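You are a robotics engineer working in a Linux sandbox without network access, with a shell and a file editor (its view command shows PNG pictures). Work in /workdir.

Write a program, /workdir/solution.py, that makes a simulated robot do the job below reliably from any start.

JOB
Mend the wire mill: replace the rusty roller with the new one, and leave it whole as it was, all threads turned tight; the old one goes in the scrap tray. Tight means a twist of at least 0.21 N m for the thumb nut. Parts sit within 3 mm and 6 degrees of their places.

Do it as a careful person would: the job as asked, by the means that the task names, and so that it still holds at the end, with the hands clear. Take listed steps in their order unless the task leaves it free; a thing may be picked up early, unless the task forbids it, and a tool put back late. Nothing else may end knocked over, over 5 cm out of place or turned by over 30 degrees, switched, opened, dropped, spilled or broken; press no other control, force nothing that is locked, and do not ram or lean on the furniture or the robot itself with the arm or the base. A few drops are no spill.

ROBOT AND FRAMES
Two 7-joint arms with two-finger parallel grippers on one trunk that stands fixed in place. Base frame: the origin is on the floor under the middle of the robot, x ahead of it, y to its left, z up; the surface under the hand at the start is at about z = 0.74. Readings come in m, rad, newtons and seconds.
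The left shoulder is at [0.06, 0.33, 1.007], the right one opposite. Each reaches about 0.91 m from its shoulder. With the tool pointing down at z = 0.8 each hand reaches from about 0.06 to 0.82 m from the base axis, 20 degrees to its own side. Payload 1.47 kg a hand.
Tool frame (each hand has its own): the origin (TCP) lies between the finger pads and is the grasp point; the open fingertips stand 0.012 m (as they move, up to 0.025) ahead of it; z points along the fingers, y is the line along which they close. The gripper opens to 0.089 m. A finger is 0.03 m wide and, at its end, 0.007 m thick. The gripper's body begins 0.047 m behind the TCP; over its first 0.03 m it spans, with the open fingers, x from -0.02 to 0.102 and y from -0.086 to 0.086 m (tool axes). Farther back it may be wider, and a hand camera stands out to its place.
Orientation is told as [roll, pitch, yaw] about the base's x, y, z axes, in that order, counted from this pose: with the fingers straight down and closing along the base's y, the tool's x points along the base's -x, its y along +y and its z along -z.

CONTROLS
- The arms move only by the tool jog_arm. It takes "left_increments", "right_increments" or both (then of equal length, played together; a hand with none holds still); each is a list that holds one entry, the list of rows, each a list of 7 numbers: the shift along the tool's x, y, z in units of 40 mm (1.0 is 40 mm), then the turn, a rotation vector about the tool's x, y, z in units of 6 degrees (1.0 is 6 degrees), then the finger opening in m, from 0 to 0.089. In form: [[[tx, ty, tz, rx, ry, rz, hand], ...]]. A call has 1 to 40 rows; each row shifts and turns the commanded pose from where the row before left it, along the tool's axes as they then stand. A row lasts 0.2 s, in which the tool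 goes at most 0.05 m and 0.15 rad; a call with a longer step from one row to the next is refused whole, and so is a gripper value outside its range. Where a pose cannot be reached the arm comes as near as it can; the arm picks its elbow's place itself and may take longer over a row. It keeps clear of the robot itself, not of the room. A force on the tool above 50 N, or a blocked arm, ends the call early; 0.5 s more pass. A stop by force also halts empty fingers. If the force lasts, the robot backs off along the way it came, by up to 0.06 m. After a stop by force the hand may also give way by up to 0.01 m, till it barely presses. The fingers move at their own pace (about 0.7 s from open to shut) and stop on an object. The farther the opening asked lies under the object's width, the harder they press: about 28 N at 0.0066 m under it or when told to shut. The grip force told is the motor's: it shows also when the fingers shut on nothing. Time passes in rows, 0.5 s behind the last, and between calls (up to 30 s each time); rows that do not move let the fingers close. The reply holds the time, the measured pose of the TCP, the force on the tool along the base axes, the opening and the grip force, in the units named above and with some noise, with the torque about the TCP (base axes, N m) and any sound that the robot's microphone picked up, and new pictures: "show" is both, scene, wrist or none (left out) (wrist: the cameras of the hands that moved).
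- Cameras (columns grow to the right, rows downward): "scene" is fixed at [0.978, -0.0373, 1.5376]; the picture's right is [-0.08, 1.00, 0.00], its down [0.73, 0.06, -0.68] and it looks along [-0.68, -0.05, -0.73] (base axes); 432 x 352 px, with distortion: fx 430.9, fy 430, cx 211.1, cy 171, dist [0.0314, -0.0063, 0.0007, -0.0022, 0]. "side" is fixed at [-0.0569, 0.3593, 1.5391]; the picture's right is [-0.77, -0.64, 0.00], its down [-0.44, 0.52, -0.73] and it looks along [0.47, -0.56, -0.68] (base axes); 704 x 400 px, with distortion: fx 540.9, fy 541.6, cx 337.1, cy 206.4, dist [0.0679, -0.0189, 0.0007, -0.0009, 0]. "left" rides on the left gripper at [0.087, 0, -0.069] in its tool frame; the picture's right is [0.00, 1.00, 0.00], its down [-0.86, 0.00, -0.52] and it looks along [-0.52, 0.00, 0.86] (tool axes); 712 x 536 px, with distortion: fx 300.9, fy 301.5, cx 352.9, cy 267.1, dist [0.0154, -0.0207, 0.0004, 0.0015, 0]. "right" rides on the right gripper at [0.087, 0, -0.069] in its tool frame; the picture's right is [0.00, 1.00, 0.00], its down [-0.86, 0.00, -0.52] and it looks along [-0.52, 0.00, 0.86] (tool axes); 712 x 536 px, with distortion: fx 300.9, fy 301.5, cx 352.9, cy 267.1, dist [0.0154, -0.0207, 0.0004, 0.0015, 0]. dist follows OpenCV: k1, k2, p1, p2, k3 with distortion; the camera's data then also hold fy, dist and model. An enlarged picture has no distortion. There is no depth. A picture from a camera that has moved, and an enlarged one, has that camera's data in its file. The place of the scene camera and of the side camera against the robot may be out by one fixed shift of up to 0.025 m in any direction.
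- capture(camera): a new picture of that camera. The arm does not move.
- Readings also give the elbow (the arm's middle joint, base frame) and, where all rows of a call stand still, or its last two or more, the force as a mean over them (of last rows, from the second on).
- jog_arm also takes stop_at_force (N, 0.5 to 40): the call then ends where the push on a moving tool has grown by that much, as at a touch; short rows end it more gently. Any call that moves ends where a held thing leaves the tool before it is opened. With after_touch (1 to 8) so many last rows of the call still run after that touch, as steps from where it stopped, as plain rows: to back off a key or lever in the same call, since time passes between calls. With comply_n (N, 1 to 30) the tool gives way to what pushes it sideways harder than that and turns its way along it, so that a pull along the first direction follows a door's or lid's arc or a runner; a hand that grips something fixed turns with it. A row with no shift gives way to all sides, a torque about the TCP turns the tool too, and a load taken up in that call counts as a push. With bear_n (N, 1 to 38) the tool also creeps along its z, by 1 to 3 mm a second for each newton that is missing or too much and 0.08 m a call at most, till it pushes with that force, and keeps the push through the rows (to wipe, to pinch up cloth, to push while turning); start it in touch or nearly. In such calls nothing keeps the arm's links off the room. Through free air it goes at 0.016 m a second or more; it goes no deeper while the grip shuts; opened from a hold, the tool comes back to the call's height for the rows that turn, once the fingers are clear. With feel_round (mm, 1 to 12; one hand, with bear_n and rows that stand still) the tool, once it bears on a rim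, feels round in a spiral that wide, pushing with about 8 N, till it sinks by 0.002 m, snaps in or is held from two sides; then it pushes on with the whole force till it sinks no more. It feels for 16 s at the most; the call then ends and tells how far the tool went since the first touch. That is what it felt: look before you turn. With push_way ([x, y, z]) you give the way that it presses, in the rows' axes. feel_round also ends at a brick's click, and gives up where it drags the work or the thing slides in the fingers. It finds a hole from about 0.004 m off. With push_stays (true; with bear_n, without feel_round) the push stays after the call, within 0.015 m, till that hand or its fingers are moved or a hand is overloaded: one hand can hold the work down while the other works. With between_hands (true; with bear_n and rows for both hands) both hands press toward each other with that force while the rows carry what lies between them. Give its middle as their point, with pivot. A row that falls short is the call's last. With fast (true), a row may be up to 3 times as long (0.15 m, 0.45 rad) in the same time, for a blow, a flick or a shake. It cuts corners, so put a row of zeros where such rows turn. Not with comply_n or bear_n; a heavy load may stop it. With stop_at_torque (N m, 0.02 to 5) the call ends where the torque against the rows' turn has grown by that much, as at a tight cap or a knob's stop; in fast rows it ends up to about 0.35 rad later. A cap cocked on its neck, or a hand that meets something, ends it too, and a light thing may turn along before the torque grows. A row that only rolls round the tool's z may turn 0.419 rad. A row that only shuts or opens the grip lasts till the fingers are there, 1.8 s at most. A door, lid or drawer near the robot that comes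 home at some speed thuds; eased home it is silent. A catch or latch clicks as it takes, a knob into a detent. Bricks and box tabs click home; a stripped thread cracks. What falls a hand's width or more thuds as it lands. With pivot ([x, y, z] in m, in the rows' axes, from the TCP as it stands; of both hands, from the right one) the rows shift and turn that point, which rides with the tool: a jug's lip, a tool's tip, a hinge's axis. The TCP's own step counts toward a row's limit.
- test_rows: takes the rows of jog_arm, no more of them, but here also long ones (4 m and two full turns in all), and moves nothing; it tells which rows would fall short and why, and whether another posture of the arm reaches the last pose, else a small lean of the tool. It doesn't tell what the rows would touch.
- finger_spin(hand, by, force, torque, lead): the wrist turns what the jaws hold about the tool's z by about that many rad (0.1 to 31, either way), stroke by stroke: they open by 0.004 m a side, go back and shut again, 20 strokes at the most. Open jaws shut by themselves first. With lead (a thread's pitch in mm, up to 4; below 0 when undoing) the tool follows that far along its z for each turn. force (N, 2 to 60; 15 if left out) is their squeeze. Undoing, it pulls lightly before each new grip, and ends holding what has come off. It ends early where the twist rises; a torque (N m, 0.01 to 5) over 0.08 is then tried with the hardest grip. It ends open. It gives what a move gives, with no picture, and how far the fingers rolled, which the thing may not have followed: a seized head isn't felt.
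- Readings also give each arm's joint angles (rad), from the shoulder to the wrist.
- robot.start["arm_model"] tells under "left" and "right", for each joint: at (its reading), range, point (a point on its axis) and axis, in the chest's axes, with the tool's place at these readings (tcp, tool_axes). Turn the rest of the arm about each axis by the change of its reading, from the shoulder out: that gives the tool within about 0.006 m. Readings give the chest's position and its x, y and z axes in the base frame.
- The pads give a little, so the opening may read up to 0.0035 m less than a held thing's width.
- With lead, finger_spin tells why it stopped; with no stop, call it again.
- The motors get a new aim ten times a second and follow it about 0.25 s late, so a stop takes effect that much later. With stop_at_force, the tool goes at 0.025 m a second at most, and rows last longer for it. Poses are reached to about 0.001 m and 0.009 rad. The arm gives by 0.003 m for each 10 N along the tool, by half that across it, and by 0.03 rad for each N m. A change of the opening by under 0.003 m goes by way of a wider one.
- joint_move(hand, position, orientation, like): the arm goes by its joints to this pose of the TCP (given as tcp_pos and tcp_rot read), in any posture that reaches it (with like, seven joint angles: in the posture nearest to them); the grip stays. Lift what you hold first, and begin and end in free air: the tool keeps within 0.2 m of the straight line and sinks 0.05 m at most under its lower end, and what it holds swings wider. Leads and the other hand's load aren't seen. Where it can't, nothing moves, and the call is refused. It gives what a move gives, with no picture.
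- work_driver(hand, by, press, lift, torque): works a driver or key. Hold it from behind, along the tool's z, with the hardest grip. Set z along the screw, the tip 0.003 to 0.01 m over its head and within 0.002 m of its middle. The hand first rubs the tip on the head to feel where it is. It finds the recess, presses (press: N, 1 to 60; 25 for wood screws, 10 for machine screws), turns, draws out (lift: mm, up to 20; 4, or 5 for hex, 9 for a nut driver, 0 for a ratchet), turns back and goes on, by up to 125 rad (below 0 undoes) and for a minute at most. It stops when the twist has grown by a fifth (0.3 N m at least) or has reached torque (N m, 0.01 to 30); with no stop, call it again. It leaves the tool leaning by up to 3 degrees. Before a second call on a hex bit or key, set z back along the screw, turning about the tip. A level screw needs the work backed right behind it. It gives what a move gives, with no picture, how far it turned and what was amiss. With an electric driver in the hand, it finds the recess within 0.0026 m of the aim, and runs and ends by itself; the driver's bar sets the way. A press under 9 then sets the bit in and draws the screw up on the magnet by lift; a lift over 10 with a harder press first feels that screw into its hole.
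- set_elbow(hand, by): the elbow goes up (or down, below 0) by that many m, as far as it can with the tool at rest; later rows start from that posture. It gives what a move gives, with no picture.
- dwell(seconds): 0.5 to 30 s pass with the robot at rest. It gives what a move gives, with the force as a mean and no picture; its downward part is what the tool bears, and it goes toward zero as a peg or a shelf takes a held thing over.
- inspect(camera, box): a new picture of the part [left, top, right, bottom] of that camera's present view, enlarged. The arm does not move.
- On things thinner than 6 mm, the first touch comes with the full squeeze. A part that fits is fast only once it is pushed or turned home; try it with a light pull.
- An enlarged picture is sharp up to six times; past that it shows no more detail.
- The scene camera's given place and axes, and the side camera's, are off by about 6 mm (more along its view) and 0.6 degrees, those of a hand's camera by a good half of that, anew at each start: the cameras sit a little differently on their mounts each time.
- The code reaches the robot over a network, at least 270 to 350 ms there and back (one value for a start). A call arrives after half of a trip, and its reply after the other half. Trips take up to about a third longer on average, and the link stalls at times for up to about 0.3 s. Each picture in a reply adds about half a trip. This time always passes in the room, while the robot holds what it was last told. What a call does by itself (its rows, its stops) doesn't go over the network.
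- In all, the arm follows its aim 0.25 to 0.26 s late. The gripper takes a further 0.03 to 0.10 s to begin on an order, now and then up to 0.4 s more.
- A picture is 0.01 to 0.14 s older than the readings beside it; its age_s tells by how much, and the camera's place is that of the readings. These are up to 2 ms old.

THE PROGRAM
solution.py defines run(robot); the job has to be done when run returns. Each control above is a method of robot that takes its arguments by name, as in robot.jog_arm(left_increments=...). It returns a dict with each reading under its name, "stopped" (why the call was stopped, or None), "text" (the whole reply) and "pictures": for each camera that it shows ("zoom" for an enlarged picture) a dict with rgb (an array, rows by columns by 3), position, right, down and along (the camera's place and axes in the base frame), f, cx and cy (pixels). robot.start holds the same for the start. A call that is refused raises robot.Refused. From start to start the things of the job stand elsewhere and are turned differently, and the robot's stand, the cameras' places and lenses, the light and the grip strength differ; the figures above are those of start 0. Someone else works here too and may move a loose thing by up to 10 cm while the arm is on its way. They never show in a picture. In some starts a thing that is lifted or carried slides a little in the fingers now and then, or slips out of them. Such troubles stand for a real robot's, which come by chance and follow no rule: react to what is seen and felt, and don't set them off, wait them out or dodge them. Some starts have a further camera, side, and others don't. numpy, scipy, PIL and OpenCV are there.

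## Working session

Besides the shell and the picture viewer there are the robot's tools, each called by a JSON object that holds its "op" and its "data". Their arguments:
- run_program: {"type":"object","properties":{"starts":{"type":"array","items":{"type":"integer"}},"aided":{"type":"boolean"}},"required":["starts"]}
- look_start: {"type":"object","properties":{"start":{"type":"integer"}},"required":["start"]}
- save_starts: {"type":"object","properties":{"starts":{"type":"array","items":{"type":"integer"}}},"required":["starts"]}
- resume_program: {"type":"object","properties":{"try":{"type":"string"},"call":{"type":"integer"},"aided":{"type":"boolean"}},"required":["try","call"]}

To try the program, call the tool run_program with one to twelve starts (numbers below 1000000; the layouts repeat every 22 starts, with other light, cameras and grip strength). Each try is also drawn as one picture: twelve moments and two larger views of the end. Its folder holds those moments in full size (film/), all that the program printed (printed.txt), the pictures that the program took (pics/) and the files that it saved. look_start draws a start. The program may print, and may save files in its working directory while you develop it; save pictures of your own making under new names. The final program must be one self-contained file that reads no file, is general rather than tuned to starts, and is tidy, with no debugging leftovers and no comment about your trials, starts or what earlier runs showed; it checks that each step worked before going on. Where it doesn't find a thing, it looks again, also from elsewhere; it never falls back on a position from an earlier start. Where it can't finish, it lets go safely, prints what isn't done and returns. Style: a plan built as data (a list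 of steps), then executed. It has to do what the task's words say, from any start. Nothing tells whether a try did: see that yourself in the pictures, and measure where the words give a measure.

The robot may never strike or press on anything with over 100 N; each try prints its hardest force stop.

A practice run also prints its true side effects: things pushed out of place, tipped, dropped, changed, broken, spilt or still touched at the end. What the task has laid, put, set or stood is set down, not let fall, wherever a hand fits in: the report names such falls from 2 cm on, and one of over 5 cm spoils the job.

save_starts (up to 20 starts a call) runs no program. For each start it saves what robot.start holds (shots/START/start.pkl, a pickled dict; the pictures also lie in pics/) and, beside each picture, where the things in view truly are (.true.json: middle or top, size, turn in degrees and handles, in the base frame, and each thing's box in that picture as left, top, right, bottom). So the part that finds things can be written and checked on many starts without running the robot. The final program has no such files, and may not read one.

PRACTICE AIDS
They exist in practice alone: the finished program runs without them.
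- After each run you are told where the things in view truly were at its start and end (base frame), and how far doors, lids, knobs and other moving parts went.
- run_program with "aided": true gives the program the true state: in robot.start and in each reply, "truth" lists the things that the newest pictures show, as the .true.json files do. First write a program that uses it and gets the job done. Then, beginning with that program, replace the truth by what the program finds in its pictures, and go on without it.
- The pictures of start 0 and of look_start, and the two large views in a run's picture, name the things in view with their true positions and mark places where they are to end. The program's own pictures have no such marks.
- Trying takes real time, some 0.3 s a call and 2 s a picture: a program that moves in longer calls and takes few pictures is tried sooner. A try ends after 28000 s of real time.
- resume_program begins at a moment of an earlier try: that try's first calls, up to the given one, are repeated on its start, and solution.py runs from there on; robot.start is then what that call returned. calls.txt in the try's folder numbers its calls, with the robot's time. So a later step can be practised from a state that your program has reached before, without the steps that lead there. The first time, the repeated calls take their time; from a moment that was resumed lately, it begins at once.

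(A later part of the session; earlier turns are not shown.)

```bash
cd /workdir && pkill -f phys.py; sort -n /tmp/pa.log /tmp/pb.log > /tmp/p.log; wc -l /tmp/p.log; grep -v "ok .* parks [01] drags 0 hard [0-9]* cpu [0-9]*$" /tmp/p.log | cut -c1-250; grep -c ok /tmp/p.log; awk '/ ok /{print $0}' /tmp/p.log | head -12
```

```text
50 /tmp/p.log
1 FAIL L20 s6 new rol (-187  -70  15) lean   0 t 102 parks 7 drags 0 hard 65 cpu 22 the right arm was stopped: force
3 FAIL L15 s1 crank-s ( -89   62  16) lean  90 t 196 parks 2 drags 7 hard 66 cpu 38 the left arm was stopped: force
4 FAIL L11 s3 bridge ( -76 -131  10) lean   0 t 97 parks 7 drags 0 hard 82 cpu 15 the left arm was stopped: force
5 FAIL L7 s10 other n (-183   62   6) lean 180 t 9 parks 0 drags 0 hard 5 cpu 35 no hand can get at the #
6 FAIL L18 s9 crank-s ( -58  130  12) lean 152 t 29 parks 0 drags 1 hard 55 cpu 30 the left arm was stopped: force no hand can get at the #
7 floor L19 s9 crank-s ( 174   63 -43320) lean  90 t 0 parks 0 drags 0 hard 0 cpu 0
8 FAIL L11 s1 crank-s (  52 -114  16) lean  90 t 101 parks 8 drags 0 hard 57 cpu 18 the right arm was stopped: force
9 FAIL L18 s5 rusty r (  16  -69  15) lean   0 t 111 parks 7 drags 0 hard 62 cpu 24 the right arm was stopped: force
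10 FAIL L13 s3 bridge (  -5 -110  10) lean   0 t 98 parks 7 drags 0 hard 70 cpu 15 the right arm was stopped: force
11 FAIL L4 s10 other n (-124   -4   6) lean 180 t 253 parks 8 drags 0 hard 61 cpu 36 the left arm was stopped: force
12 FAIL L5 s7 grooved (  -2 -103  15) lean   0 t 98 parks 7 drags 0 hard 60 cpu 18 the left arm was stopped: force
13 FAIL L17 s9 crank-s (  76  -84   6) lean 180 t 181 parks 8 drags 0 hard 68 cpu 31 the right arm was stopped: force
14 FAIL L6 s4 grooved (-261   53  15) lean   0 t 107 parks 7 drags 0 hard 66 cpu 21 the left arm was stopped: force
15 FAIL L19 s7 grooved ( -79  -89  18) lean   3 t 137 parks 7 drags 0 hard 65 cpu 26 the right arm was stopped: force
16 floor L3 s1 crank-s (-446 -114 -1432) lean 111 t 0 parks 0 drags 0 hard 0 cpu 0
17 FAIL L11 s6 new rol (-197  -42  15) lean   0 t 114 parks 7 drags 0 hard 60 cpu 22 the left arm was stopped: force
18 FAIL L17 s9 crank-s (  81  -69  11) lean   0 t 98 parks 8 drags 0 hard 64 cpu 29 the right arm was stopped: force
19 FAIL L5 s3 bridge (-123  130  10) lean   0 t 182 parks 6 drags 0 hard 93 cpu 26 the left arm was stopped: force
21 FAIL L12 s9 crank-s (  82 -107   6) lean 180 t 110 parks 8 drags 0 hard 58 cpu 19 the right arm was stopped: force
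23 FAIL L0 s8 bridge (  15  -52  82) lean  51 t 99 parks 7 drags 0 hard 62 cpu 16 the right arm was stopped: force
24 FAIL L16 s6 new rol (-201  -65  15) lean   0 t 125 parks 6 drags 0 hard 66 cpu 23 the right arm was stopped: force
25 FAIL L1 s3 bridge (  -7  -69  16) lean  90 t 152 parks 0 drags 7 hard 67 cpu 35 the left arm was stopped: force the right arm was stopped: force
26 FAIL L17 s2 other n ( -42 -124   6) lean 180 t 369 parks 8 drags 0 hard 54 cpu 54 the right arm was stopped: force
29 FAIL L19 s8 bridge (-193    8  10) lean   0 t 117 parks 7 drags 0 hard 88 cpu 18 the right arm was stopped: force
30 FAIL L4 s4 grooved (  -3    1 124) lean  30 t 98 parks 7 drags 0 hard 66 cpu 16 the left arm was stopped: force
31 FAIL L3 s4 grooved ( -56  132  15) lean  89 t 167 parks 2 drags 5 hard 65 cpu 63 the left arm was stopped: force
32 FAIL L17 s6 new rol (-124   13  15) lean   0 t 133 parks 8 drags 0 hard 66 cpu 38 the left arm was stopped: force
33 FAIL L17 s6 new rol (-164   37  15) lean   0 t 107 parks 7 drags 0 hard 60 cpu 22 the right arm was stopped: force
34 FAIL L2 s5 rusty r ( 147  -73  36) lean  10 t 94 parks 7 drags 0 hard 64 cpu 21 the right arm was stopped: force
35 FAIL L4 s3 bridge (  -9 -117  10) lean   0 t 88 parks 8 drags 0 hard 97 cpu 14 the left arm was stopped: force
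36 FAIL L16 s6 new rol (-164  -40  15) lean   0 t 121 parks 7 drags 0 hard 64 cpu 21 the right arm was stopped: force
37 FAIL L6 s6 new rol ( -77 -140  15) lean   0 t 100 parks 8 drags 0 hard 67 cpu 27 the left arm was stopped: force
38 held L10 s7 grooved (  -2    1 124) lean  14 t 0 parks 0 drags 0 hard 0 cpu 0
39 FAIL L21 s6 new rol (-171 -134  15) lean  88 t 223 parks 8 drags 0 hard 60 cpu 46 the left arm was stopped: force
40 FAIL L3 s6 new rol (   0   -0  96) lean  18 t 118 parks 5 drags 0 hard 67 cpu 24 the left arm was stopped: force
42 FAIL L2 s9 crank-s (  94   -7 151) lean  53 t 113 parks 8 drags 0 hard 62 cpu 24 the right arm was stopped: force
50 FAIL L13 s5 rusty r (   8   10 126) lean  54 t 113 parks 6 drags 0 hard 55 cpu 26 the right arm was stopped: force
52 FAIL L21 s4 grooved (-203  -19  15) lean   0 t 103 parks 7 drags 0 hard 61 cpu 19 the left arm was stopped: force
54 FAIL L14 s1 crank-s (  44   80  11) lean   0 t 12 parks 0 drags 0 hard 2 cpu 34 no hand can get at the #
58 FAIL L1 s5 rusty r (   2   -7 129) lean  22 t 104 parks 7 drags 0 hard 67 cpu 19 the right arm was stopped: force
10
0 ok L15 s9 crank-s (  76   -2 148) lean   0 t 37 parks 0 drags 0 hard 2 cpu 7
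2 ok L15 s6 new rol (  -1    1  75) lean   0 t 8 parks 0 drags 0 hard 4 cpu 1
20 ok L17 s9 crank-s (  72  -99  11) lean   0 t 30 parks 0 drags 0 hard 5 cpu 6
22 ok L13 s2 other n (  -2   88  11) lean   0 t 45 parks 0 drags 0 hard 4 cpu 9
27 ok L0 s1 crank-s ( 195   64  11) lean   0 t 43 parks 0 drags 0 hard 6 cpu 5
28 ok L7 s9 crank-s ( 101 -110  11) lean   0 t 52 parks 0 drags 0 hard 4 cpu 9
44 ok L7 s9 crank-s ( 103  -98  11) lean   0 t 42 parks 0 drags 0 hard 5 cpu 6
46 ok L1 s2 other n ( -81  114  11) lean   0 t 43 parks 0 drags 0 hard 6 cpu 7
48 ok L4 s10 other n (-215   10  11) lean   0 t 30 parks 0 drags 0 hard 6 cpu 5
56 ok L16 s2 other n (-150  -72  11) lean   0 t 47 parks 0 drags 0 hard 4 cpu 7
```

```bash
cd /workdir && ls && ls src dev && wc -l src/*.py dev/*.py && cat build.py
```

```text
build.py
dev
e1.py
exp
lib0.py
mont.py
pics
runs
shots
solution.py
src
src_v1
src_v2
start0
v
dev:
cases.py
col.py
common.py
dims.json
dims_out.json
drops.py
ed.py
evalp.py
fake.py
geo0.py
hooks.py
leaf.py
meas.py
pb.sh
phys.py
plan.py
replay.py
t1.py
t2.py
t3.py
t4.py
tr.py

src:
a_shapes.py
b_vision.py
c_arm.py
d_bench.py
e_job.py
   450 src/a_shapes.py
   267 src/b_vision.py
   216 src/c_arm.py
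   322 src/d_bench.py
   683 src/e_job.py
    25 dev/cases.py
    12 dev/col.py
    26 dev/common.py
    31 dev/drops.py
     5 dev/ed.py
    17 dev/evalp.py
    81 dev/fake.py
    68 dev/geo0.py
    60 dev/hooks.py
    11 dev/leaf.py
    51 dev/meas.py
   157 dev/phys.py
    18 dev/plan.py
    26 dev/replay.py
    11 dev/t1.py
    21 dev/t2.py
    13 dev/t3.py
     8 dev/t4.py
    16 dev/tr.py
  2595 total
import sys,glob
s=''.join(open(f).read() for f in sorted(glob.glob('/workdir/src/[a-z]_*.py')))
if 'final' in sys.argv: s=''.join(l for l in s.splitlines(True) if not l.rstrip().endswith('#DEV'))
else: s+=open('/workdir/dev/hooks.py').read()+''.join(open(f).read() for f in sys.argv[1:])
open('/workdir/solution.py','w').write(s); compile(s,'solution.py','exec'); print(len(s.splitlines()),'lines')
```

```bash
cd /workdir && cat src/e_job.py
```

```text
# ------------------------------------------------------------------ taking and leaving parts

GRIP_HEIGHT = 16.5 * MM                 # of the tool over a part's origin
HOVER = 0.075
STEEPEST = 58 * DEG                     # slant of the hand
WORK_AREA = np.array([0.32, 0.245])     # along and across the mill, from its middle
PITCHES = [tilt(pitch=angle * DEG) for angle in (0, -15, 15, -32, 32, -45, 45, 56)]
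ROOMS = [(12, 17), (7, 17), (6, 10), (2, 10), (2, 6)]   # mm round the hand; mm between fingers and part

# A way to take a part. The grip is the tool's pose in the part's frame, and the width is that of
# the part between the fingers. A direct way leads straight to the part's goal.
Way = namedtuple("Way", "cost arm grip width direct opening")


def bite(shape, grip):
    """How far a grip has a part's core inside the edges of the finger pads."""
    x, _, z = apply(inv(grip), shape.core).T
    return np.minimum(FINGER_TIP - z, 15 * MM - np.abs(x)).max()


def grips(part, place):
    """Yields the cost, the grip and the width for each way to put the fingers round a part."""
    shape = part.shape
    pitches, shifts = (PITCHES[:1], [0]) if part.mounted else (PITCHES, shape.shifts)
    for span in shape.spans @ place[:3, :3].T:
        width = round(norm(span), 3)
        if abs(span[2]) > width * (0.1 if part.mounted else 0.55):
            continue
        level = pose(place[:3, 3], np.arctan2(-span[0], span[1])) @ tilt(np.arcsin(span[2] / width))
        along = (level if shape is NUT else place)[:3, 0]
        for pitch, shift in product(pitches, shifts):
            tool = pose(along * shift) @ level @ pitch @ pose((0, 0, GRIP_HEIGHT)) @ DOWN
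            lift = max(TABLE_HEIGHT + MM - apply(tool, hand_hull(width + 0.01))[:, 2].min(), 0)
            grip, slant = inv(place) @ raised(tool, lift), lean(tool @ DOWN)
            depth, body = bite(shape, grip), apply(inv(grip), shape.skin)
            if slant < STEEPEST and depth > 3 * MM and (body[:, 2].min() > -0.04 or all(
                    solid.distance(body).min() > 3 * MM for solid in [*PALM, CAMERA])):
                yield 50 * abs(shift) + 3 * slant + 150 * max(8 * MM - depth, 0), grip, width


def releases(shape, grip, opening):
    """The lies in which a hand with this grip can set a part on the table, as (lean, up) pairs."""
    ups = shape.ups @ grip[:3, :3]
    fall = ((apply(inv(grip), shape.hull) @ ups.T).min(axis=0)
            - (hand_hull(opening) @ ups.T).min(axis=0))
    possible = (-ups[:, 2] > np.cos(STEEPEST)) & (fall < 7 * MM)
    costs = shape.leans + 0.1 * ups[:, 2] + 20 * np.maximum(fall, 0)
    return [(shape.leans[k], shape.ups[k]) for k in np.argsort(costs) if possible[k]]


class Handling(Bench):
    """Picking parts up wherever they lie, and putting them down on the table."""

    def misgiving(self, tool):
        """What it costs to go for a pose again, or for one like it, that has not worked out."""
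        return sum(4 * np.exp(-distance(tool, other) / 0.02) for other in self.failed)

    def nearest_goal(self, arm, grip, goals, terrain):
        """The cost and the pose of the goal that suits an upright hand with this grip best."""
        found = [(np.inf, None)]
        for goal in goals:
            tool = goal @ grip
            if (-tool[2, 2] > np.cos(10 * DEG) and arm.strain(tool) <= 1
                    and terrain.headroom(tool, hand_skin(AJAR), 4 * MM) > -MM):
                found.append((arm.strain(tool) + 3 * lean(tool @ DOWN), goal))
        return min(found, key=lambda option: option[0])

    def prospects(self, part, place, goals, arms):
        """The ways to take a part that lies like this, the best first, not minding what is near.

        Next best to a direct way is one that can lay the part down more nearly the right way up.
        """
        found, terrain = [], self.terrain(part)
        for cost, grip, width in grips(part, place):
            lies = releases(part.shape, grip, width + 0.01)
            detour = 4 + 4 * (lies[0][0] if lies else TURN)
            for arm in [self.fitter] if part.mounted else self.arms:
                onward, _ = self.nearest_goal(arm, grip, goals * (arm in arms), terrain)
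                total = cost + min(onward, detour) + (arm is not self.busy)
                found.append(Way(total, arm, grip, width, onward < detour, None))
        return sorted(found, key=lambda way: way.cost)

    def fitted(self, way, part, place):
        """A way with its opening and its full cost, or None if the hand cannot get there."""
        tool, terrain = place @ way.grip, self.terrain(part)
        strain = way.arm.strain(tool)
        for crowding, (margin, room) in enumerate(ROOMS if strain <= 1 else []):
            opening = round(way.width + room * MM, 3)
            lift = max(0, *(MM - terrain.headroom(tool @ pose((0, 0, -back)), hand_skin(opening),
                                                  margin * MM) for back in (0, 0.025, 0.05, HOVER)))
            grip = inv(place) @ raised(tool, lift)
            if lift < 6 * MM and bite(part.shape, grip) > 3 * MM:
                cost = way.cost + strain + 0.5 * crowding + 100 * lift + self.misgiving(tool)
                return way._replace(cost=cost, grip=grip, opening=opening)
        return None

    def choose(self, part, ways):
        """The best way to take a part where it is, or None. The hand prefers to stay put."""
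        choice = None
        for way in ways:
            if choice and way.cost - 1 > choice.cost:
                break
            way = self.fitted(way, part, part.pose)
            if way:
                way = way._replace(cost=way.cost - self.is_before(way.arm, part, way.grip))
                choice = way if not choice or way.cost < choice.cost else choice
        return choice

    def fetch(self, part, goals, arms):
        """Gets a part into one of these hands so that it can be brought to one of the goals.

        If need be, the part is first turned the right way up, or laid somewhere else.
        """
        for _ in range(8):
            way = self.take(part, goals, arms)
            if way.direct:
                return way.arm
            self.park(way.arm, goals, arms)
        raise Trouble(f"the {part.name} does not come to lie well")

    def take(self, part, goals=(), arms=()):
        """Picks a part up, once it has been seen from close by. Returns the way that it did."""
        seen = False
        for _ in range(12):
            way = self.choose(part, self.prospects(part, part.pose, list(goals), arms))
            note("way", part.name, way and (way.arm.side, "cost %.2f" % way.cost, way.direct, way.opening, describe(part.pose @ way.grip @ DOWN)))  #DEV
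            if way is None:
                self.drag(part)
                seen = False
                continue
            self.failed.append(part.pose @ way.grip)
            if seen and self.is_before(way.arm, part, way.grip):
                self.pick(way, part)
                self.failed.pop()
                return way
            seen = self.approach(way.arm, part, way.grip, way.opening)
            self.failed.pop()
        raise Trouble(f"the {part.name} is not to be caught")

    def before(self, arm, part, grip):
        return arm.behind(part.pose @ grip, 0.1 if part.mounted else HOVER)

    def is_before(self, arm, part, grip):
        return arm is self.busy and arm.miss(self.before(arm, part, grip)) < 12 * MM

    def approach(self, arm, part, grip, opening):
        """Holds the open hand before a part and looks. Tells whether it was seen from there."""
        self.travel(arm, self.before(arm, part, grip))
        arm.grip(opening)
        if part.mounted:
            self.check_seat(part, self.look(arm))
            return True
        seen = self.follow_up(part, self.look(arm))
        if part.mounted:
            raise Trouble(f"the {part.name} is back in its seat")
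        return seen

    def reach_in(self, arm, part, tool):
        """Brings the hand from before a pose to it. Tells whether nothing was in the way."""
        arm.settle(arm.behind(tool, min(norm(arm.tool[:3, 3] - tool[:3, 3]), HOVER)), 1.5 * MM)
        return not arm.feel(tool, 5)

    def pick(self, way, part):
        arm, tool = way.arm, part.pose @ way.grip
        arm.grip(way.opening)
        if not self.reach_in(arm, part, tool):
            arm.follow([arm.behind(arm.tool, 0.04)], 0.015)
            raise Trouble(f"the fingers met something on their way to the {part.name}")
        arm.settle(tool, 0.7 * MM)
        arm.grip(min(SHUT, round(way.width - 0.01, 3)))
        if not arm.holds_something():
            raise Trouble(f"the fingers missed the {part.name}")
        arm.load, arm.hold = part, inv(arm.tool) @ part.pose
        arm.hold[1, 3] = 0
        part.mounted = False
        if not self.lift_out(arm):
            raise Trouble(f"the {part.name} is stuck")

    def drags(self, part):
        """Yields the cost, the arm, the tool's pose and the shift for ways to drag a part."""
        terrain, skin = self.terrain(part), apply(part.pose, part.shape.skin)
        middle = part.pose[:2, 3]
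        top = (*middle, skin[norm(skin[:, :2] - middle, axis=1) < 16 * MM, 2].max())
        shifts = []
        for shift in ring(0.05, 0, 16):
            path = np.concatenate([skin + shift * share for share in (0.2, 0.4, 0.7, 1)])
            rubbing = np.mean(terrain.heights(path) > path[:, 2] + 2 * MM)
            crowding = np.mean([terrain.heights(skin + shift, margin) > TABLE_HEIGHT + MM
                                for margin in (0.006, 0.018, 0.03)])
            shifts.append((20 * rubbing + 2 * crowding + 20 * self.outside(skin + shift, 0.03).max(), shift))
        for arm, yaw, pitch in product(self.arms, np.arange(12) * TURN / 12, (0, 20 * DEG, 40 * DEG)):
            tool = (pose(top, yaw) @ tilt(pitch=pitch) @ pose((-14 * MM * (pitch > 0), 0, FINGER_TIP))
                    @ DOWN)
            for cost, shift in sorted(shifts, key=lambda option: option[0])[:5]:
                poses = [tool @ pose((0, 0, -HOVER / 2)), tool, pose(shift / 2) @ tool, pose(shift) @ tool]
                strain = max(arm.strain(each) for each in poses[1::2])
                if strain <= 1 and all(terrain.headroom(each, hand_skin(0), 2 * MM) > 0 for each in poses):
                    yield cost + strain + pitch + self.misgiving(tool), arm, tool, shift

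    def drag(self, part):
        """Presses the shut fingertips on a part that they cannot grip, and draws it into the open."""
        _, arm, tool, shift = min(self.drags(part), key=lambda option: option[0], default=[None] * 4)
        if arm is None:
            raise Trouble(f"no hand can get at the {part.name}")
        note("drag", part.name, arm.side, "cost %.2f" % _, describe(tool @ DOWN), shift)  #DEV
        before = part.pose
        self.failed.append(tool)
        if (not self.approach(arm, part, inv(before) @ tool, OPEN)
                or norm(part.pose[:3, 3] - before[:3, 3]) > 6 * MM):
            self.failed.pop()
            return
        tool = pose(part.pose[:3, 3] - before[:3, 3]) @ tool
        arm.grip(0.0)
        if self.reach_in(arm, part, raised(tool, 8 * MM)) and arm.feel(raised(tool, -8 * MM), 3, 2 * MM):
            to_tool = arm.tool[:3, :3].T
            arm.jog([np.r_[to_tool @ shift / 10, 0, 0, 0]] * 10, push_way=(-to_tool[:, 2]).tolist(),
                    bear_n=8 if part.shape is NUT else 18)
            part.pose = pose((arm.tool - tool)[:3, 3] * (1, 1, 0)) @ part.pose
        part.fell_at = part.pose[:2, 3]
        arm.follow([arm.behind(arm.tool, height) for height in (0.01, HOVER)], 0.025)
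        arm.grip(OPEN)
        self.follow_up(part, self.look(arm))

    def depth(self, part, place):
        """How far a part must rise from a place till it is clear of all round it."""
        return 3 * MM - self.terrain(part).headroom(place, part.shape.skin, 4 * MM)

    def lift_out(self, arm):
        """Lifts the held part gently out of whatever it is in. Tells whether it came free."""
        start, depth = arm.tool, self.depth(arm.load, arm.tool @ arm.hold)
        for _ in range(3 * (depth > 5 * MM)):
            left = start[2, 3] + depth - arm.tool[2, 3]
            if not arm.feel(arm.above(arm.tool, left + 2 * MM), 16):
                break
        return arm.tool[2, 3] > start[2, 3] + depth - 6 * MM

    def check_hold(self, arm):
        """Measures how the part lies in the hand. Returns the view, and whether it was clear."""
        view, part = self.look(arm), arm.load
        if part.shape is NUT:
            close, loose = spread(2, 2, 1.5, 2, 2), spread(7, 7, 5, 12, 12)
        else:
            close, loose = (turned(leeway, arm.hold) for leeway in (
                spread(3, 1, 2, 4, 3, 1.5), spread(12, 1, 8, 12, 14, 2)))
        found = Sighting(0, arm.tool @ arm.hold)
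        for leeway in (close, loose, close):
            sighting = self.sight(part, view, found.pose, leeway)
            if sighting.score > found.score + 0.02:
                found = sighting
        if found.score > FOUND:
            arm.hold = inv(arm.tool) @ found.pose
        note("hold", part.name, "%.2f" % found.score, untwist(arm.hold @ DOWN) / np.repeat([MM, DEG], 3))  #DEV
        return view, found.score > FOUND

    def lower(self, arm, goal):
        """Sets the held part down at a pose. Tells whether it met the surface there."""
        tool = goal @ inv(arm.hold)
        for height, step in ((10 * MM, 5 * MM), (-9 * MM, 2 * MM)):
            touched = arm.feel(raised(tool, height), 4, step)
            if touched:
                break
        note("lowered", touched, describe(arm.tool @ arm.hold), "%.1f" % ((arm.tool[2, 3] - tool[2, 3]) / MM))  #DEV
        if touched and arm.tool[2, 3] - tool[2, 3] < 8 * MM:
            return True
        arm.follow([arm.above(arm.tool, 0.03)], 0.015)
        return False

    def let_go(self, arm):
        """Opens the fingers and draws the hand back."""
        if arm.load and not arm.load.mounted:
            arm.load.pose = arm.load.shape.plain(arm.tool @ arm.hold)
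        if abs(arm.tool[2, 1]) > 0.2:
            arm.follow([raised(arm.tool, abs(arm.tool[2, 1]) * 4 * MM)])
        arm.load = arm.hold = None
        arm.grip(arm.clear)
        arm.follow([arm.behind(arm.tool, height) for height in (0.01, 0.02, 0.03, HOVER)], 0.025)
        arm.grip(max(arm.opening, AJAR - MM))

    def outside(self, points, margin=0.0):
        """How far points are beyond the part of the table that is known to be there."""
        local = np.abs(apply(inv(self.mill.pose), points)[:, :2])
        return np.maximum((local - WORK_AREA).max(axis=1) + margin, 0)

    def free_spots(self, arm, up):
        """Yields poses on bare table where this hand can leave its part, the best first."""
        part, terrain, held = arm.load, self.terrain(), arm.tool @ arm.hold
        lie = part.shape.resting(righted(pose(-held[:3, 3]) @ held, up))
< truncated lines 290-355 >
... part sits in its seat; if not, it counts as fallen."""
        seat = self.seat(part)
        score, found = self.sight(part, view, seat, spread(3, 3, 3, 2, 2, 2))
        if score < 0.5 or norm(found[:3, 3] - seat[:3, 3]) > 3 * MM:
            part.lose(seat)
            raise Trouble(f"the {part.name} is not seen in its seat")

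    def get_ready(self):
        """Puts down what a hand still holds, and looks for any part that has gone astray."""
        arm, self.mistaken = self.busy, []
        if arm and arm.load:
            part, place = arm.load, arm.tool @ arm.hold
            if arm.holds_something() and self.lift_out(arm):
                self.park(arm)
            else:
                self.let_go(arm)
                part.lose(place)
        elif arm and arm.opening <= SHUT:
            self.let_go(arm)
        for part in self.parts:
            if part.pose is None and part.fell_at is not None:
                self.find(part, [], part.fell_at, 0.3)


# ------------------------------------------------------------------ the job's steps

SNUG, TIGHT = 0.15, (0.33, 0.3, 0.27)   # N m; the lower twists are for fingers that slip
NUDGES = np.r_[np.zeros((2, 3)), ring(1.2 * MM, 0, 6), ring(2.4 * MM, 0, 8)]


class Job(Handling):
    """The steps of the repair. Each starts from what is known, so it can be run again."""

    def survey(self):
        """Finds the mill, picks the arm that will work on it, then finds the other things."""
        mill = self.mill
        for arm in self.arms:
            arm.swing(arm.rest())
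        self.find(mill, self.views, np.array([0.55, 0.0]), 0.6)
        for part in self.mounted():
            part.pose = self.seat(part)
        studs = [self.seat(part) for part in self.parts if part.shape is NUT]
        self.fitter = min(self.arms, key=lambda arm: max(arm.polar(stud)[0] for stud in studs))
        arm, centre = self.fitter, mill.pose[:2, 3]
        for wind in np.array([60, 140, 220, 300]) * DEG:
            self.travel(arm, arm.lookout(centre, SURVEY_HEIGHT, wind))
            self.views.insert(0, self.look(arm))
        mill.pose = max((mill.pose, spun(mill.pose, np.pi)), key=lambda guess: sum(
            self.sight(mill, view, guess, spread(12, 12, 5, yaw=3)).score for view in self.views[:4]))
        self.calibrate(self.views)
        self.find_leaflet(self.views)
        for thing in (self.tray, self.things["new roller"]):
            self.find(thing, self.views, centre, 0.4)

    # -- out of the mill and into it

    def take_out(self, name):
        """Lifts a part out of the mill and lays it on the table."""
        part = self.things[name]
        for _ in range(4):
            if not part.mounted and self.gap(part, part.pose) > 0.015:
                return
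            self.park(self.take(part).arm)
        raise Trouble(f"the {name} does not come to lie clear of the other things")

    def scrap(self, name):
        """Lays a part in the scrap tray."""
        part = self.things[name]

        def places():
            return [part.shape.resting(self.tray.pose @ turn @ tilt(roll * DEG), TABLE_HEIGHT + 4 * MM)
                    for turn in self.tray.shape.symmetries for roll in range(0, 360, 15)]

        arm = self.fetch(part, places(), self.arms)
        for _ in range(4):
            _, place = self.nearest_goal(arm, inv(arm.hold), places(), self.terrain())
            if place is None:
                raise Trouble("this hand cannot get into the scrap tray")
            self.travel(arm, arm.above(place @ inv(arm.hold), 0.05))
            view, _ = self.check_hold(arm)
            before = self.tray.pose
            if not self.follow_up(self.tray, view):
                continue
            place = self.tray.pose @ inv(before) @ place
            self.travel(arm, arm.above(place @ inv(arm.hold), 0.04))
            if self.lower(arm, place):
                self.let_go(arm)
                part.fell_at = None
                return self.check_scrapped(part, self.look(arm))
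        raise Trouble(f"the {name} does not go into the scrap tray")

    def check_scrapped(self, part, view):
        found = self.sight(part, view, part.pose, spread(8, 8, 3, 5, 3, 6))
        tray = self.sight(self.tray, view, self.tray.pose, spread(6, 6, 1, yaw=4))
        if min(found.score, tray.score) < 0.5:
            part.lose(part.pose)
            raise Trouble(f"the {part.name} is not seen in the scrap tray")

    def fetch_for_seat(self, part):
        """Gets a part into the fitter's hand, ready to go into its seat."""
        seat = self.seat(part)
        seats = [seat @ turn for turn in part.shape.symmetries]
        arm = self.fetch(part, seats, [self.fitter])
        _, nearest = self.nearest_goal(arm, inv(arm.hold), seats, self.terrain())
        if nearest is not None:
            arm.hold = arm.hold @ inv(nearest) @ seat
        return arm

    def line_up(self, arm, nudge):
        """Holds a part just over its seat, off by a nudge. Returns the tool's pose at the seat."""
        part = arm.load
        _, seen = self.check_hold(arm)
        if not seen or lean(arm.hold @ DOWN) > 12 * DEG:
            raise Trouble(f"the {part.name} does not lie well in the hand")
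        seat = self.seat(part) @ pose(nudge)
        if part.shape is NUT:
            seat = pose(seat[:3, 3], heading(arm.tool @ arm.hold))
        tool, depth = seat @ inv(arm.hold), self.depth(part, self.seat(part))
        arm.settle(arm.above(tool, depth + 4 * MM), 0.9 * MM)
        arm.settle(arm.above(tool, depth))
        return tool

    def slide_in(self, arm, tool):
        """Lowers the hand till something holds it. Tells whether the part is in its seat then."""
        entered = arm.tool[2, 3] - 9 * MM
        for _ in range(8):
            before = arm.tool[2, 3]
            force, aim = (5, entered - 2 * MM) if before > entered else (12, tool[2, 3] - 4 * MM)
            arm.feel(raised(arm.tool, aim - before), force, 2.5 * MM)
            if arm.tool[2, 3] < tool[2, 3] + 1.5 * MM or arm.tool[2, 3] > before - 0.7 * MM:
                break
        note("put in", untwist(inv(tool) @ arm.tool) / np.repeat([MM, DEG], 3))  #DEV
        return arm.tool[2, 3] < tool[2, 3] + 2.5 * MM

    def put_in(self, name):
        """Lowers a roller or the bridge into its seat."""
        part = self.things[name]
        if part.mounted:
            return self.look_at_seat(part)
        arm, seat = self.fetch_for_seat(part), self.seat(part)
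        self.travel(arm, arm.above(seat @ inv(arm.hold), self.depth(part, seat) + 0.012))
        for nudge in NUDGES:
            if self.slide_in(arm, self.line_up(arm, nudge)):
                part.mounted, part.pose, part.fell_at = True, seat, None
                self.let_go(arm)
                return self.look_at_seat(part)
            if not self.lift_out(arm):
                break
        raise Trouble(f"the {name} does not go into its seat")

    def look_at_seat(self, part):
        arm, wind = self.fitter, np.clip(self.fitter.polar(self.fitter.tool)[3], 1, TURN - 1)
        self.travel(arm, arm.lookout(part.pose[:2, 3], max(part.pose[2, 3] + 0.09, 0.93), wind))
        self.check_seat(part, self.look(arm))

    # -- threads

    def on_nut(self, nut):
        """The tool's pose, at its present yaw, for a nut on its stud."""
        height = GRIP_HEIGHT + np.clip(nut.height, 0, THREAD_LENGTH)
        return pose(self.seat(nut)[:3, 3] + [0, 0, height], heading(self.fitter.tool @ DOWN)) @ DOWN

    def over_stud(self, nut, way, height):
        """The tool's pose over a nut's seat, wound back for a turn this way."""
        place = self.fitter.polar(raised(self.seat(nut), GRIP_HEIGHT + height))[:3]
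        return self.fitter.drawn_in(self.fitter.unpolar(*place, np.pi + way * 110 * DEG))

    def go_to_nut(self, nut, way):
        """Brings the open fingers round a nut on its stud."""
        arm = self.fitter
        self.travel(arm, self.over_stud(nut, way, 0.045))
        arm.grip(OPEN)
        arm.settle(self.over_stud(nut, way, 0.025), 1.2 * MM)
        if arm.feel(self.on_nut(nut), 5):
            raise Trouble(f"the fingers met something on their way to the {nut.name}")

    def regrip(self, nut, way, room):
        """Takes a fresh grip on a nut, with room to turn it so far this way."""
        arm = self.fitter
        arm.roll(-way * min(arm.roll_room(-way), max(room - arm.roll_room(way), 0)), AJAR)
        arm.settle(self.on_nut(nut), 0.9 * MM)
        arm.grip(SHUT)
        if not arm.holds_something():
            nut.lose(nut.pose)
            raise Trouble(f"the fingers missed the {nut.name}")

    def stroke(self, nut, way, longest=TURN, **stop):
        """Turns a nut as far as the wrist goes. Tells whether a stop ended the turn."""
        arm = self.fitter
        self.regrip(nut, way, longest)
        angle = way * min(arm.roll_room(way), longest)
        # A nut that comes off must not be pressed back, or it catches in its thread again.
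        advance = angle / TURN * THREAD_PITCH - (way < 0) * 0.5 * MM
        turned, stopped = arm.roll(angle, SHUT, advance, **stop)
        nut.height -= turned / TURN * THREAD_PITCH
        note("stroke", nut.name, "turned %.2f height %.2f" % (turned, nut.height / MM), stopped)  #DEV
        return stopped

    def comes_off(self):
        """Pulls lightly at the nut in the hand."""
        arm = self.fitter
        start = arm.tool
        stopped = arm.follow([raised(start, 5.5 * MM)], 2 * MM, stop_at_force=5)
        return not stopped and arm.tool[2, 3] > start[2, 3] + 3 * MM

    def unscrew(self, name):
        """Turns a nut off its stud and lays it on the table."""
        nut, arm = self.things[name], self.fitter
        if not nut.mounted:
            return self.take_out(name)
        self.go_to_nut(nut, -1)
        for _ in range(16):
            if nut.height > THREAD_LENGTH + 1.5 * MM:
                self.stroke(nut, 1, 2.5)
                nut.height = THREAD_LENGTH - 2 * MM
            self.stroke(nut, -1)
            hold = inv(arm.tool) @ raised(self.seat(nut), min(nut.height, THREAD_LENGTH))
            if nut.height > THREAD_LENGTH - 2.5 * MM and self.comes_off():
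                nut.mounted, arm.load, arm.hold = False, nut, hold
                return self.park(arm)
        raise Trouble(f"the {name} does not come off")

    def start_thread(self, nut):
        """Sets a nut on its stud and turns it till the thread holds it."""
        arm = self.fetch_for_seat(nut)
        for nudge in NUDGES:
            self.travel(arm, self.over_stud(nut, 1, 0.028))
            tool = self.line_up(arm, nudge)
            if not arm.feel(raised(tool, THREAD_LENGTH - 5 * MM), 3, 1.5 * MM):
                continue
            note("on stud", untwist(inv(tool) @ arm.tool) / np.repeat([MM, DEG], 3))  #DEV
            axis, angles = pose((arm.tool @ arm.hold)[:3, 3]), np.arange(1, 27) * 0.13
            arm.follow([axis @ pose((0, 0, -angle / TURN * THREAD_PITCH), -angle) @ inv(axis)
                        @ arm.tool for angle in angles])
            if not self.comes_off():
                nut.mounted, nut.pose, nut.fell_at = True, self.seat(nut), None
                nut.height = THREAD_LENGTH - angles[-1] / TURN * THREAD_PITCH
                arm.load = arm.hold = None
                return
        raise Trouble(f"the {nut.name} does not take to its thread")

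    def screw_on(self, name):
        """Runs a nut down its stud till it bears on the bridge."""
        nut = self.things[name]
        if nut.mounted:
            self.go_to_nut(nut, 1)
        else:
            self.start_thread(nut)
        for _ in range(12):
            if self.stroke(nut, 1, stop_at_torque=SNUG) and nut.height < 1.5 * MM:
                break
        nut.height = 0
        self.let_go(self.fitter)
        self.look_at_seat(nut)

    def tighten(self, name):
        """Turns a nut that is down, bit by bit, till it bears well over the twist asked for."""
        nut, arm = self.things[name], self.fitter
        if not nut.mounted or nut.height > 1.5 * MM:
            self.screw_on(name)
        self.go_to_nut(nut, 1)
        for wanted in TIGHT:
            self.regrip(nut, 1, 2.5)
            twists = [0.0]
            while len(twists) < 22 and np.mean(twists[-2:]) < wanted:
                arm.roll(0.16 if twists[-1] < wanted - 0.12 else 0.07, SHUT, rate=0.08)
                twists.append(arm.torque)
            note("twists", twists)  #DEV
            if np.mean(twists[-2:]) >= wanted:
                self.let_go(arm)
                self.look_at_seat(nut)
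                return print(f"The {name} bears {np.mean(twists[-2:]):.2f} N m.")
        raise Trouble(f"the {name} does not get tight")

    def withdraw(self):
        """Leaves both hands empty and clear of everything."""
        arm = self.busy or self.arms[0]
        if arm.load and arm.holds_something():
            arm.feel(raised(arm.tool, TABLE_HEIGHT - arm.tool[2, 3]), 5)
        if arm.opening <= SHUT:
            self.let_go(arm)
        self.travel(arm, arm.rest())


# ------------------------------------------------------------------ the plan

PLAN = [
    ("find the mill, the scrap tray and the new roller", Job.survey, ()),
    ("unscrew the crank-side nut", Job.unscrew, ("crank-side nut",)),
    ("unscrew the other nut", Job.unscrew, ("other nut",)),
    ("lift off the bridge", Job.take_out, ("bridge",)),
    ("take out the grooved roller", Job.take_out, ("grooved roller",)),
    ("lay the rusty roller in the scrap tray", Job.scrap, ("rusty roller",)),
    ("put in the new roller", Job.put_in, ("new roller",)),
    ("put back the grooved roller", Job.put_in, ("grooved roller",)),
    ("put back the bridge", Job.put_in, ("bridge",)),
    ("screw on the crank-side nut", Job.screw_on, ("crank-side nut",)),
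    ("screw on the other nut", Job.screw_on, ("other nut",)),
    ("tighten the other nut", Job.tighten, ("other nut",)),
    ("tighten the crank-side nut", Job.tighten, ("crank-side nut",)),
]
ATTEMPTS = 8


def attempt(robot, what, *actions):
    """Runs actions and tells whether they worked; if they did not, prints why."""
    note("=====", what)  #DEV
    try:
        for action in actions:
            action()
        return True
    except (Trouble, robot.Refused) as trouble:
        print(f"Could not {what}: {trouble}.")
        note("TROUBLE", what, trouble)  #DEV
        return False


def run(robot):
    job = Job(robot)
    note_job(job)  #DEV
    for number, (what, step, arguments) in enumerate(PLAN):
        action = partial(step, job, *arguments)
        if not any(attempt(robot, what, job.get_ready, action) for _ in range(ATTEMPTS)):
            attempt(robot, "put down what is in the hand", job.get_ready)
            print("Not done:", "; ".join(what for what, _, _ in PLAN[number:]) + ".")
            break
    else:
        print("The mill is mended.")
    attempt(robot, "withdraw the hand", job.withdraw)
```

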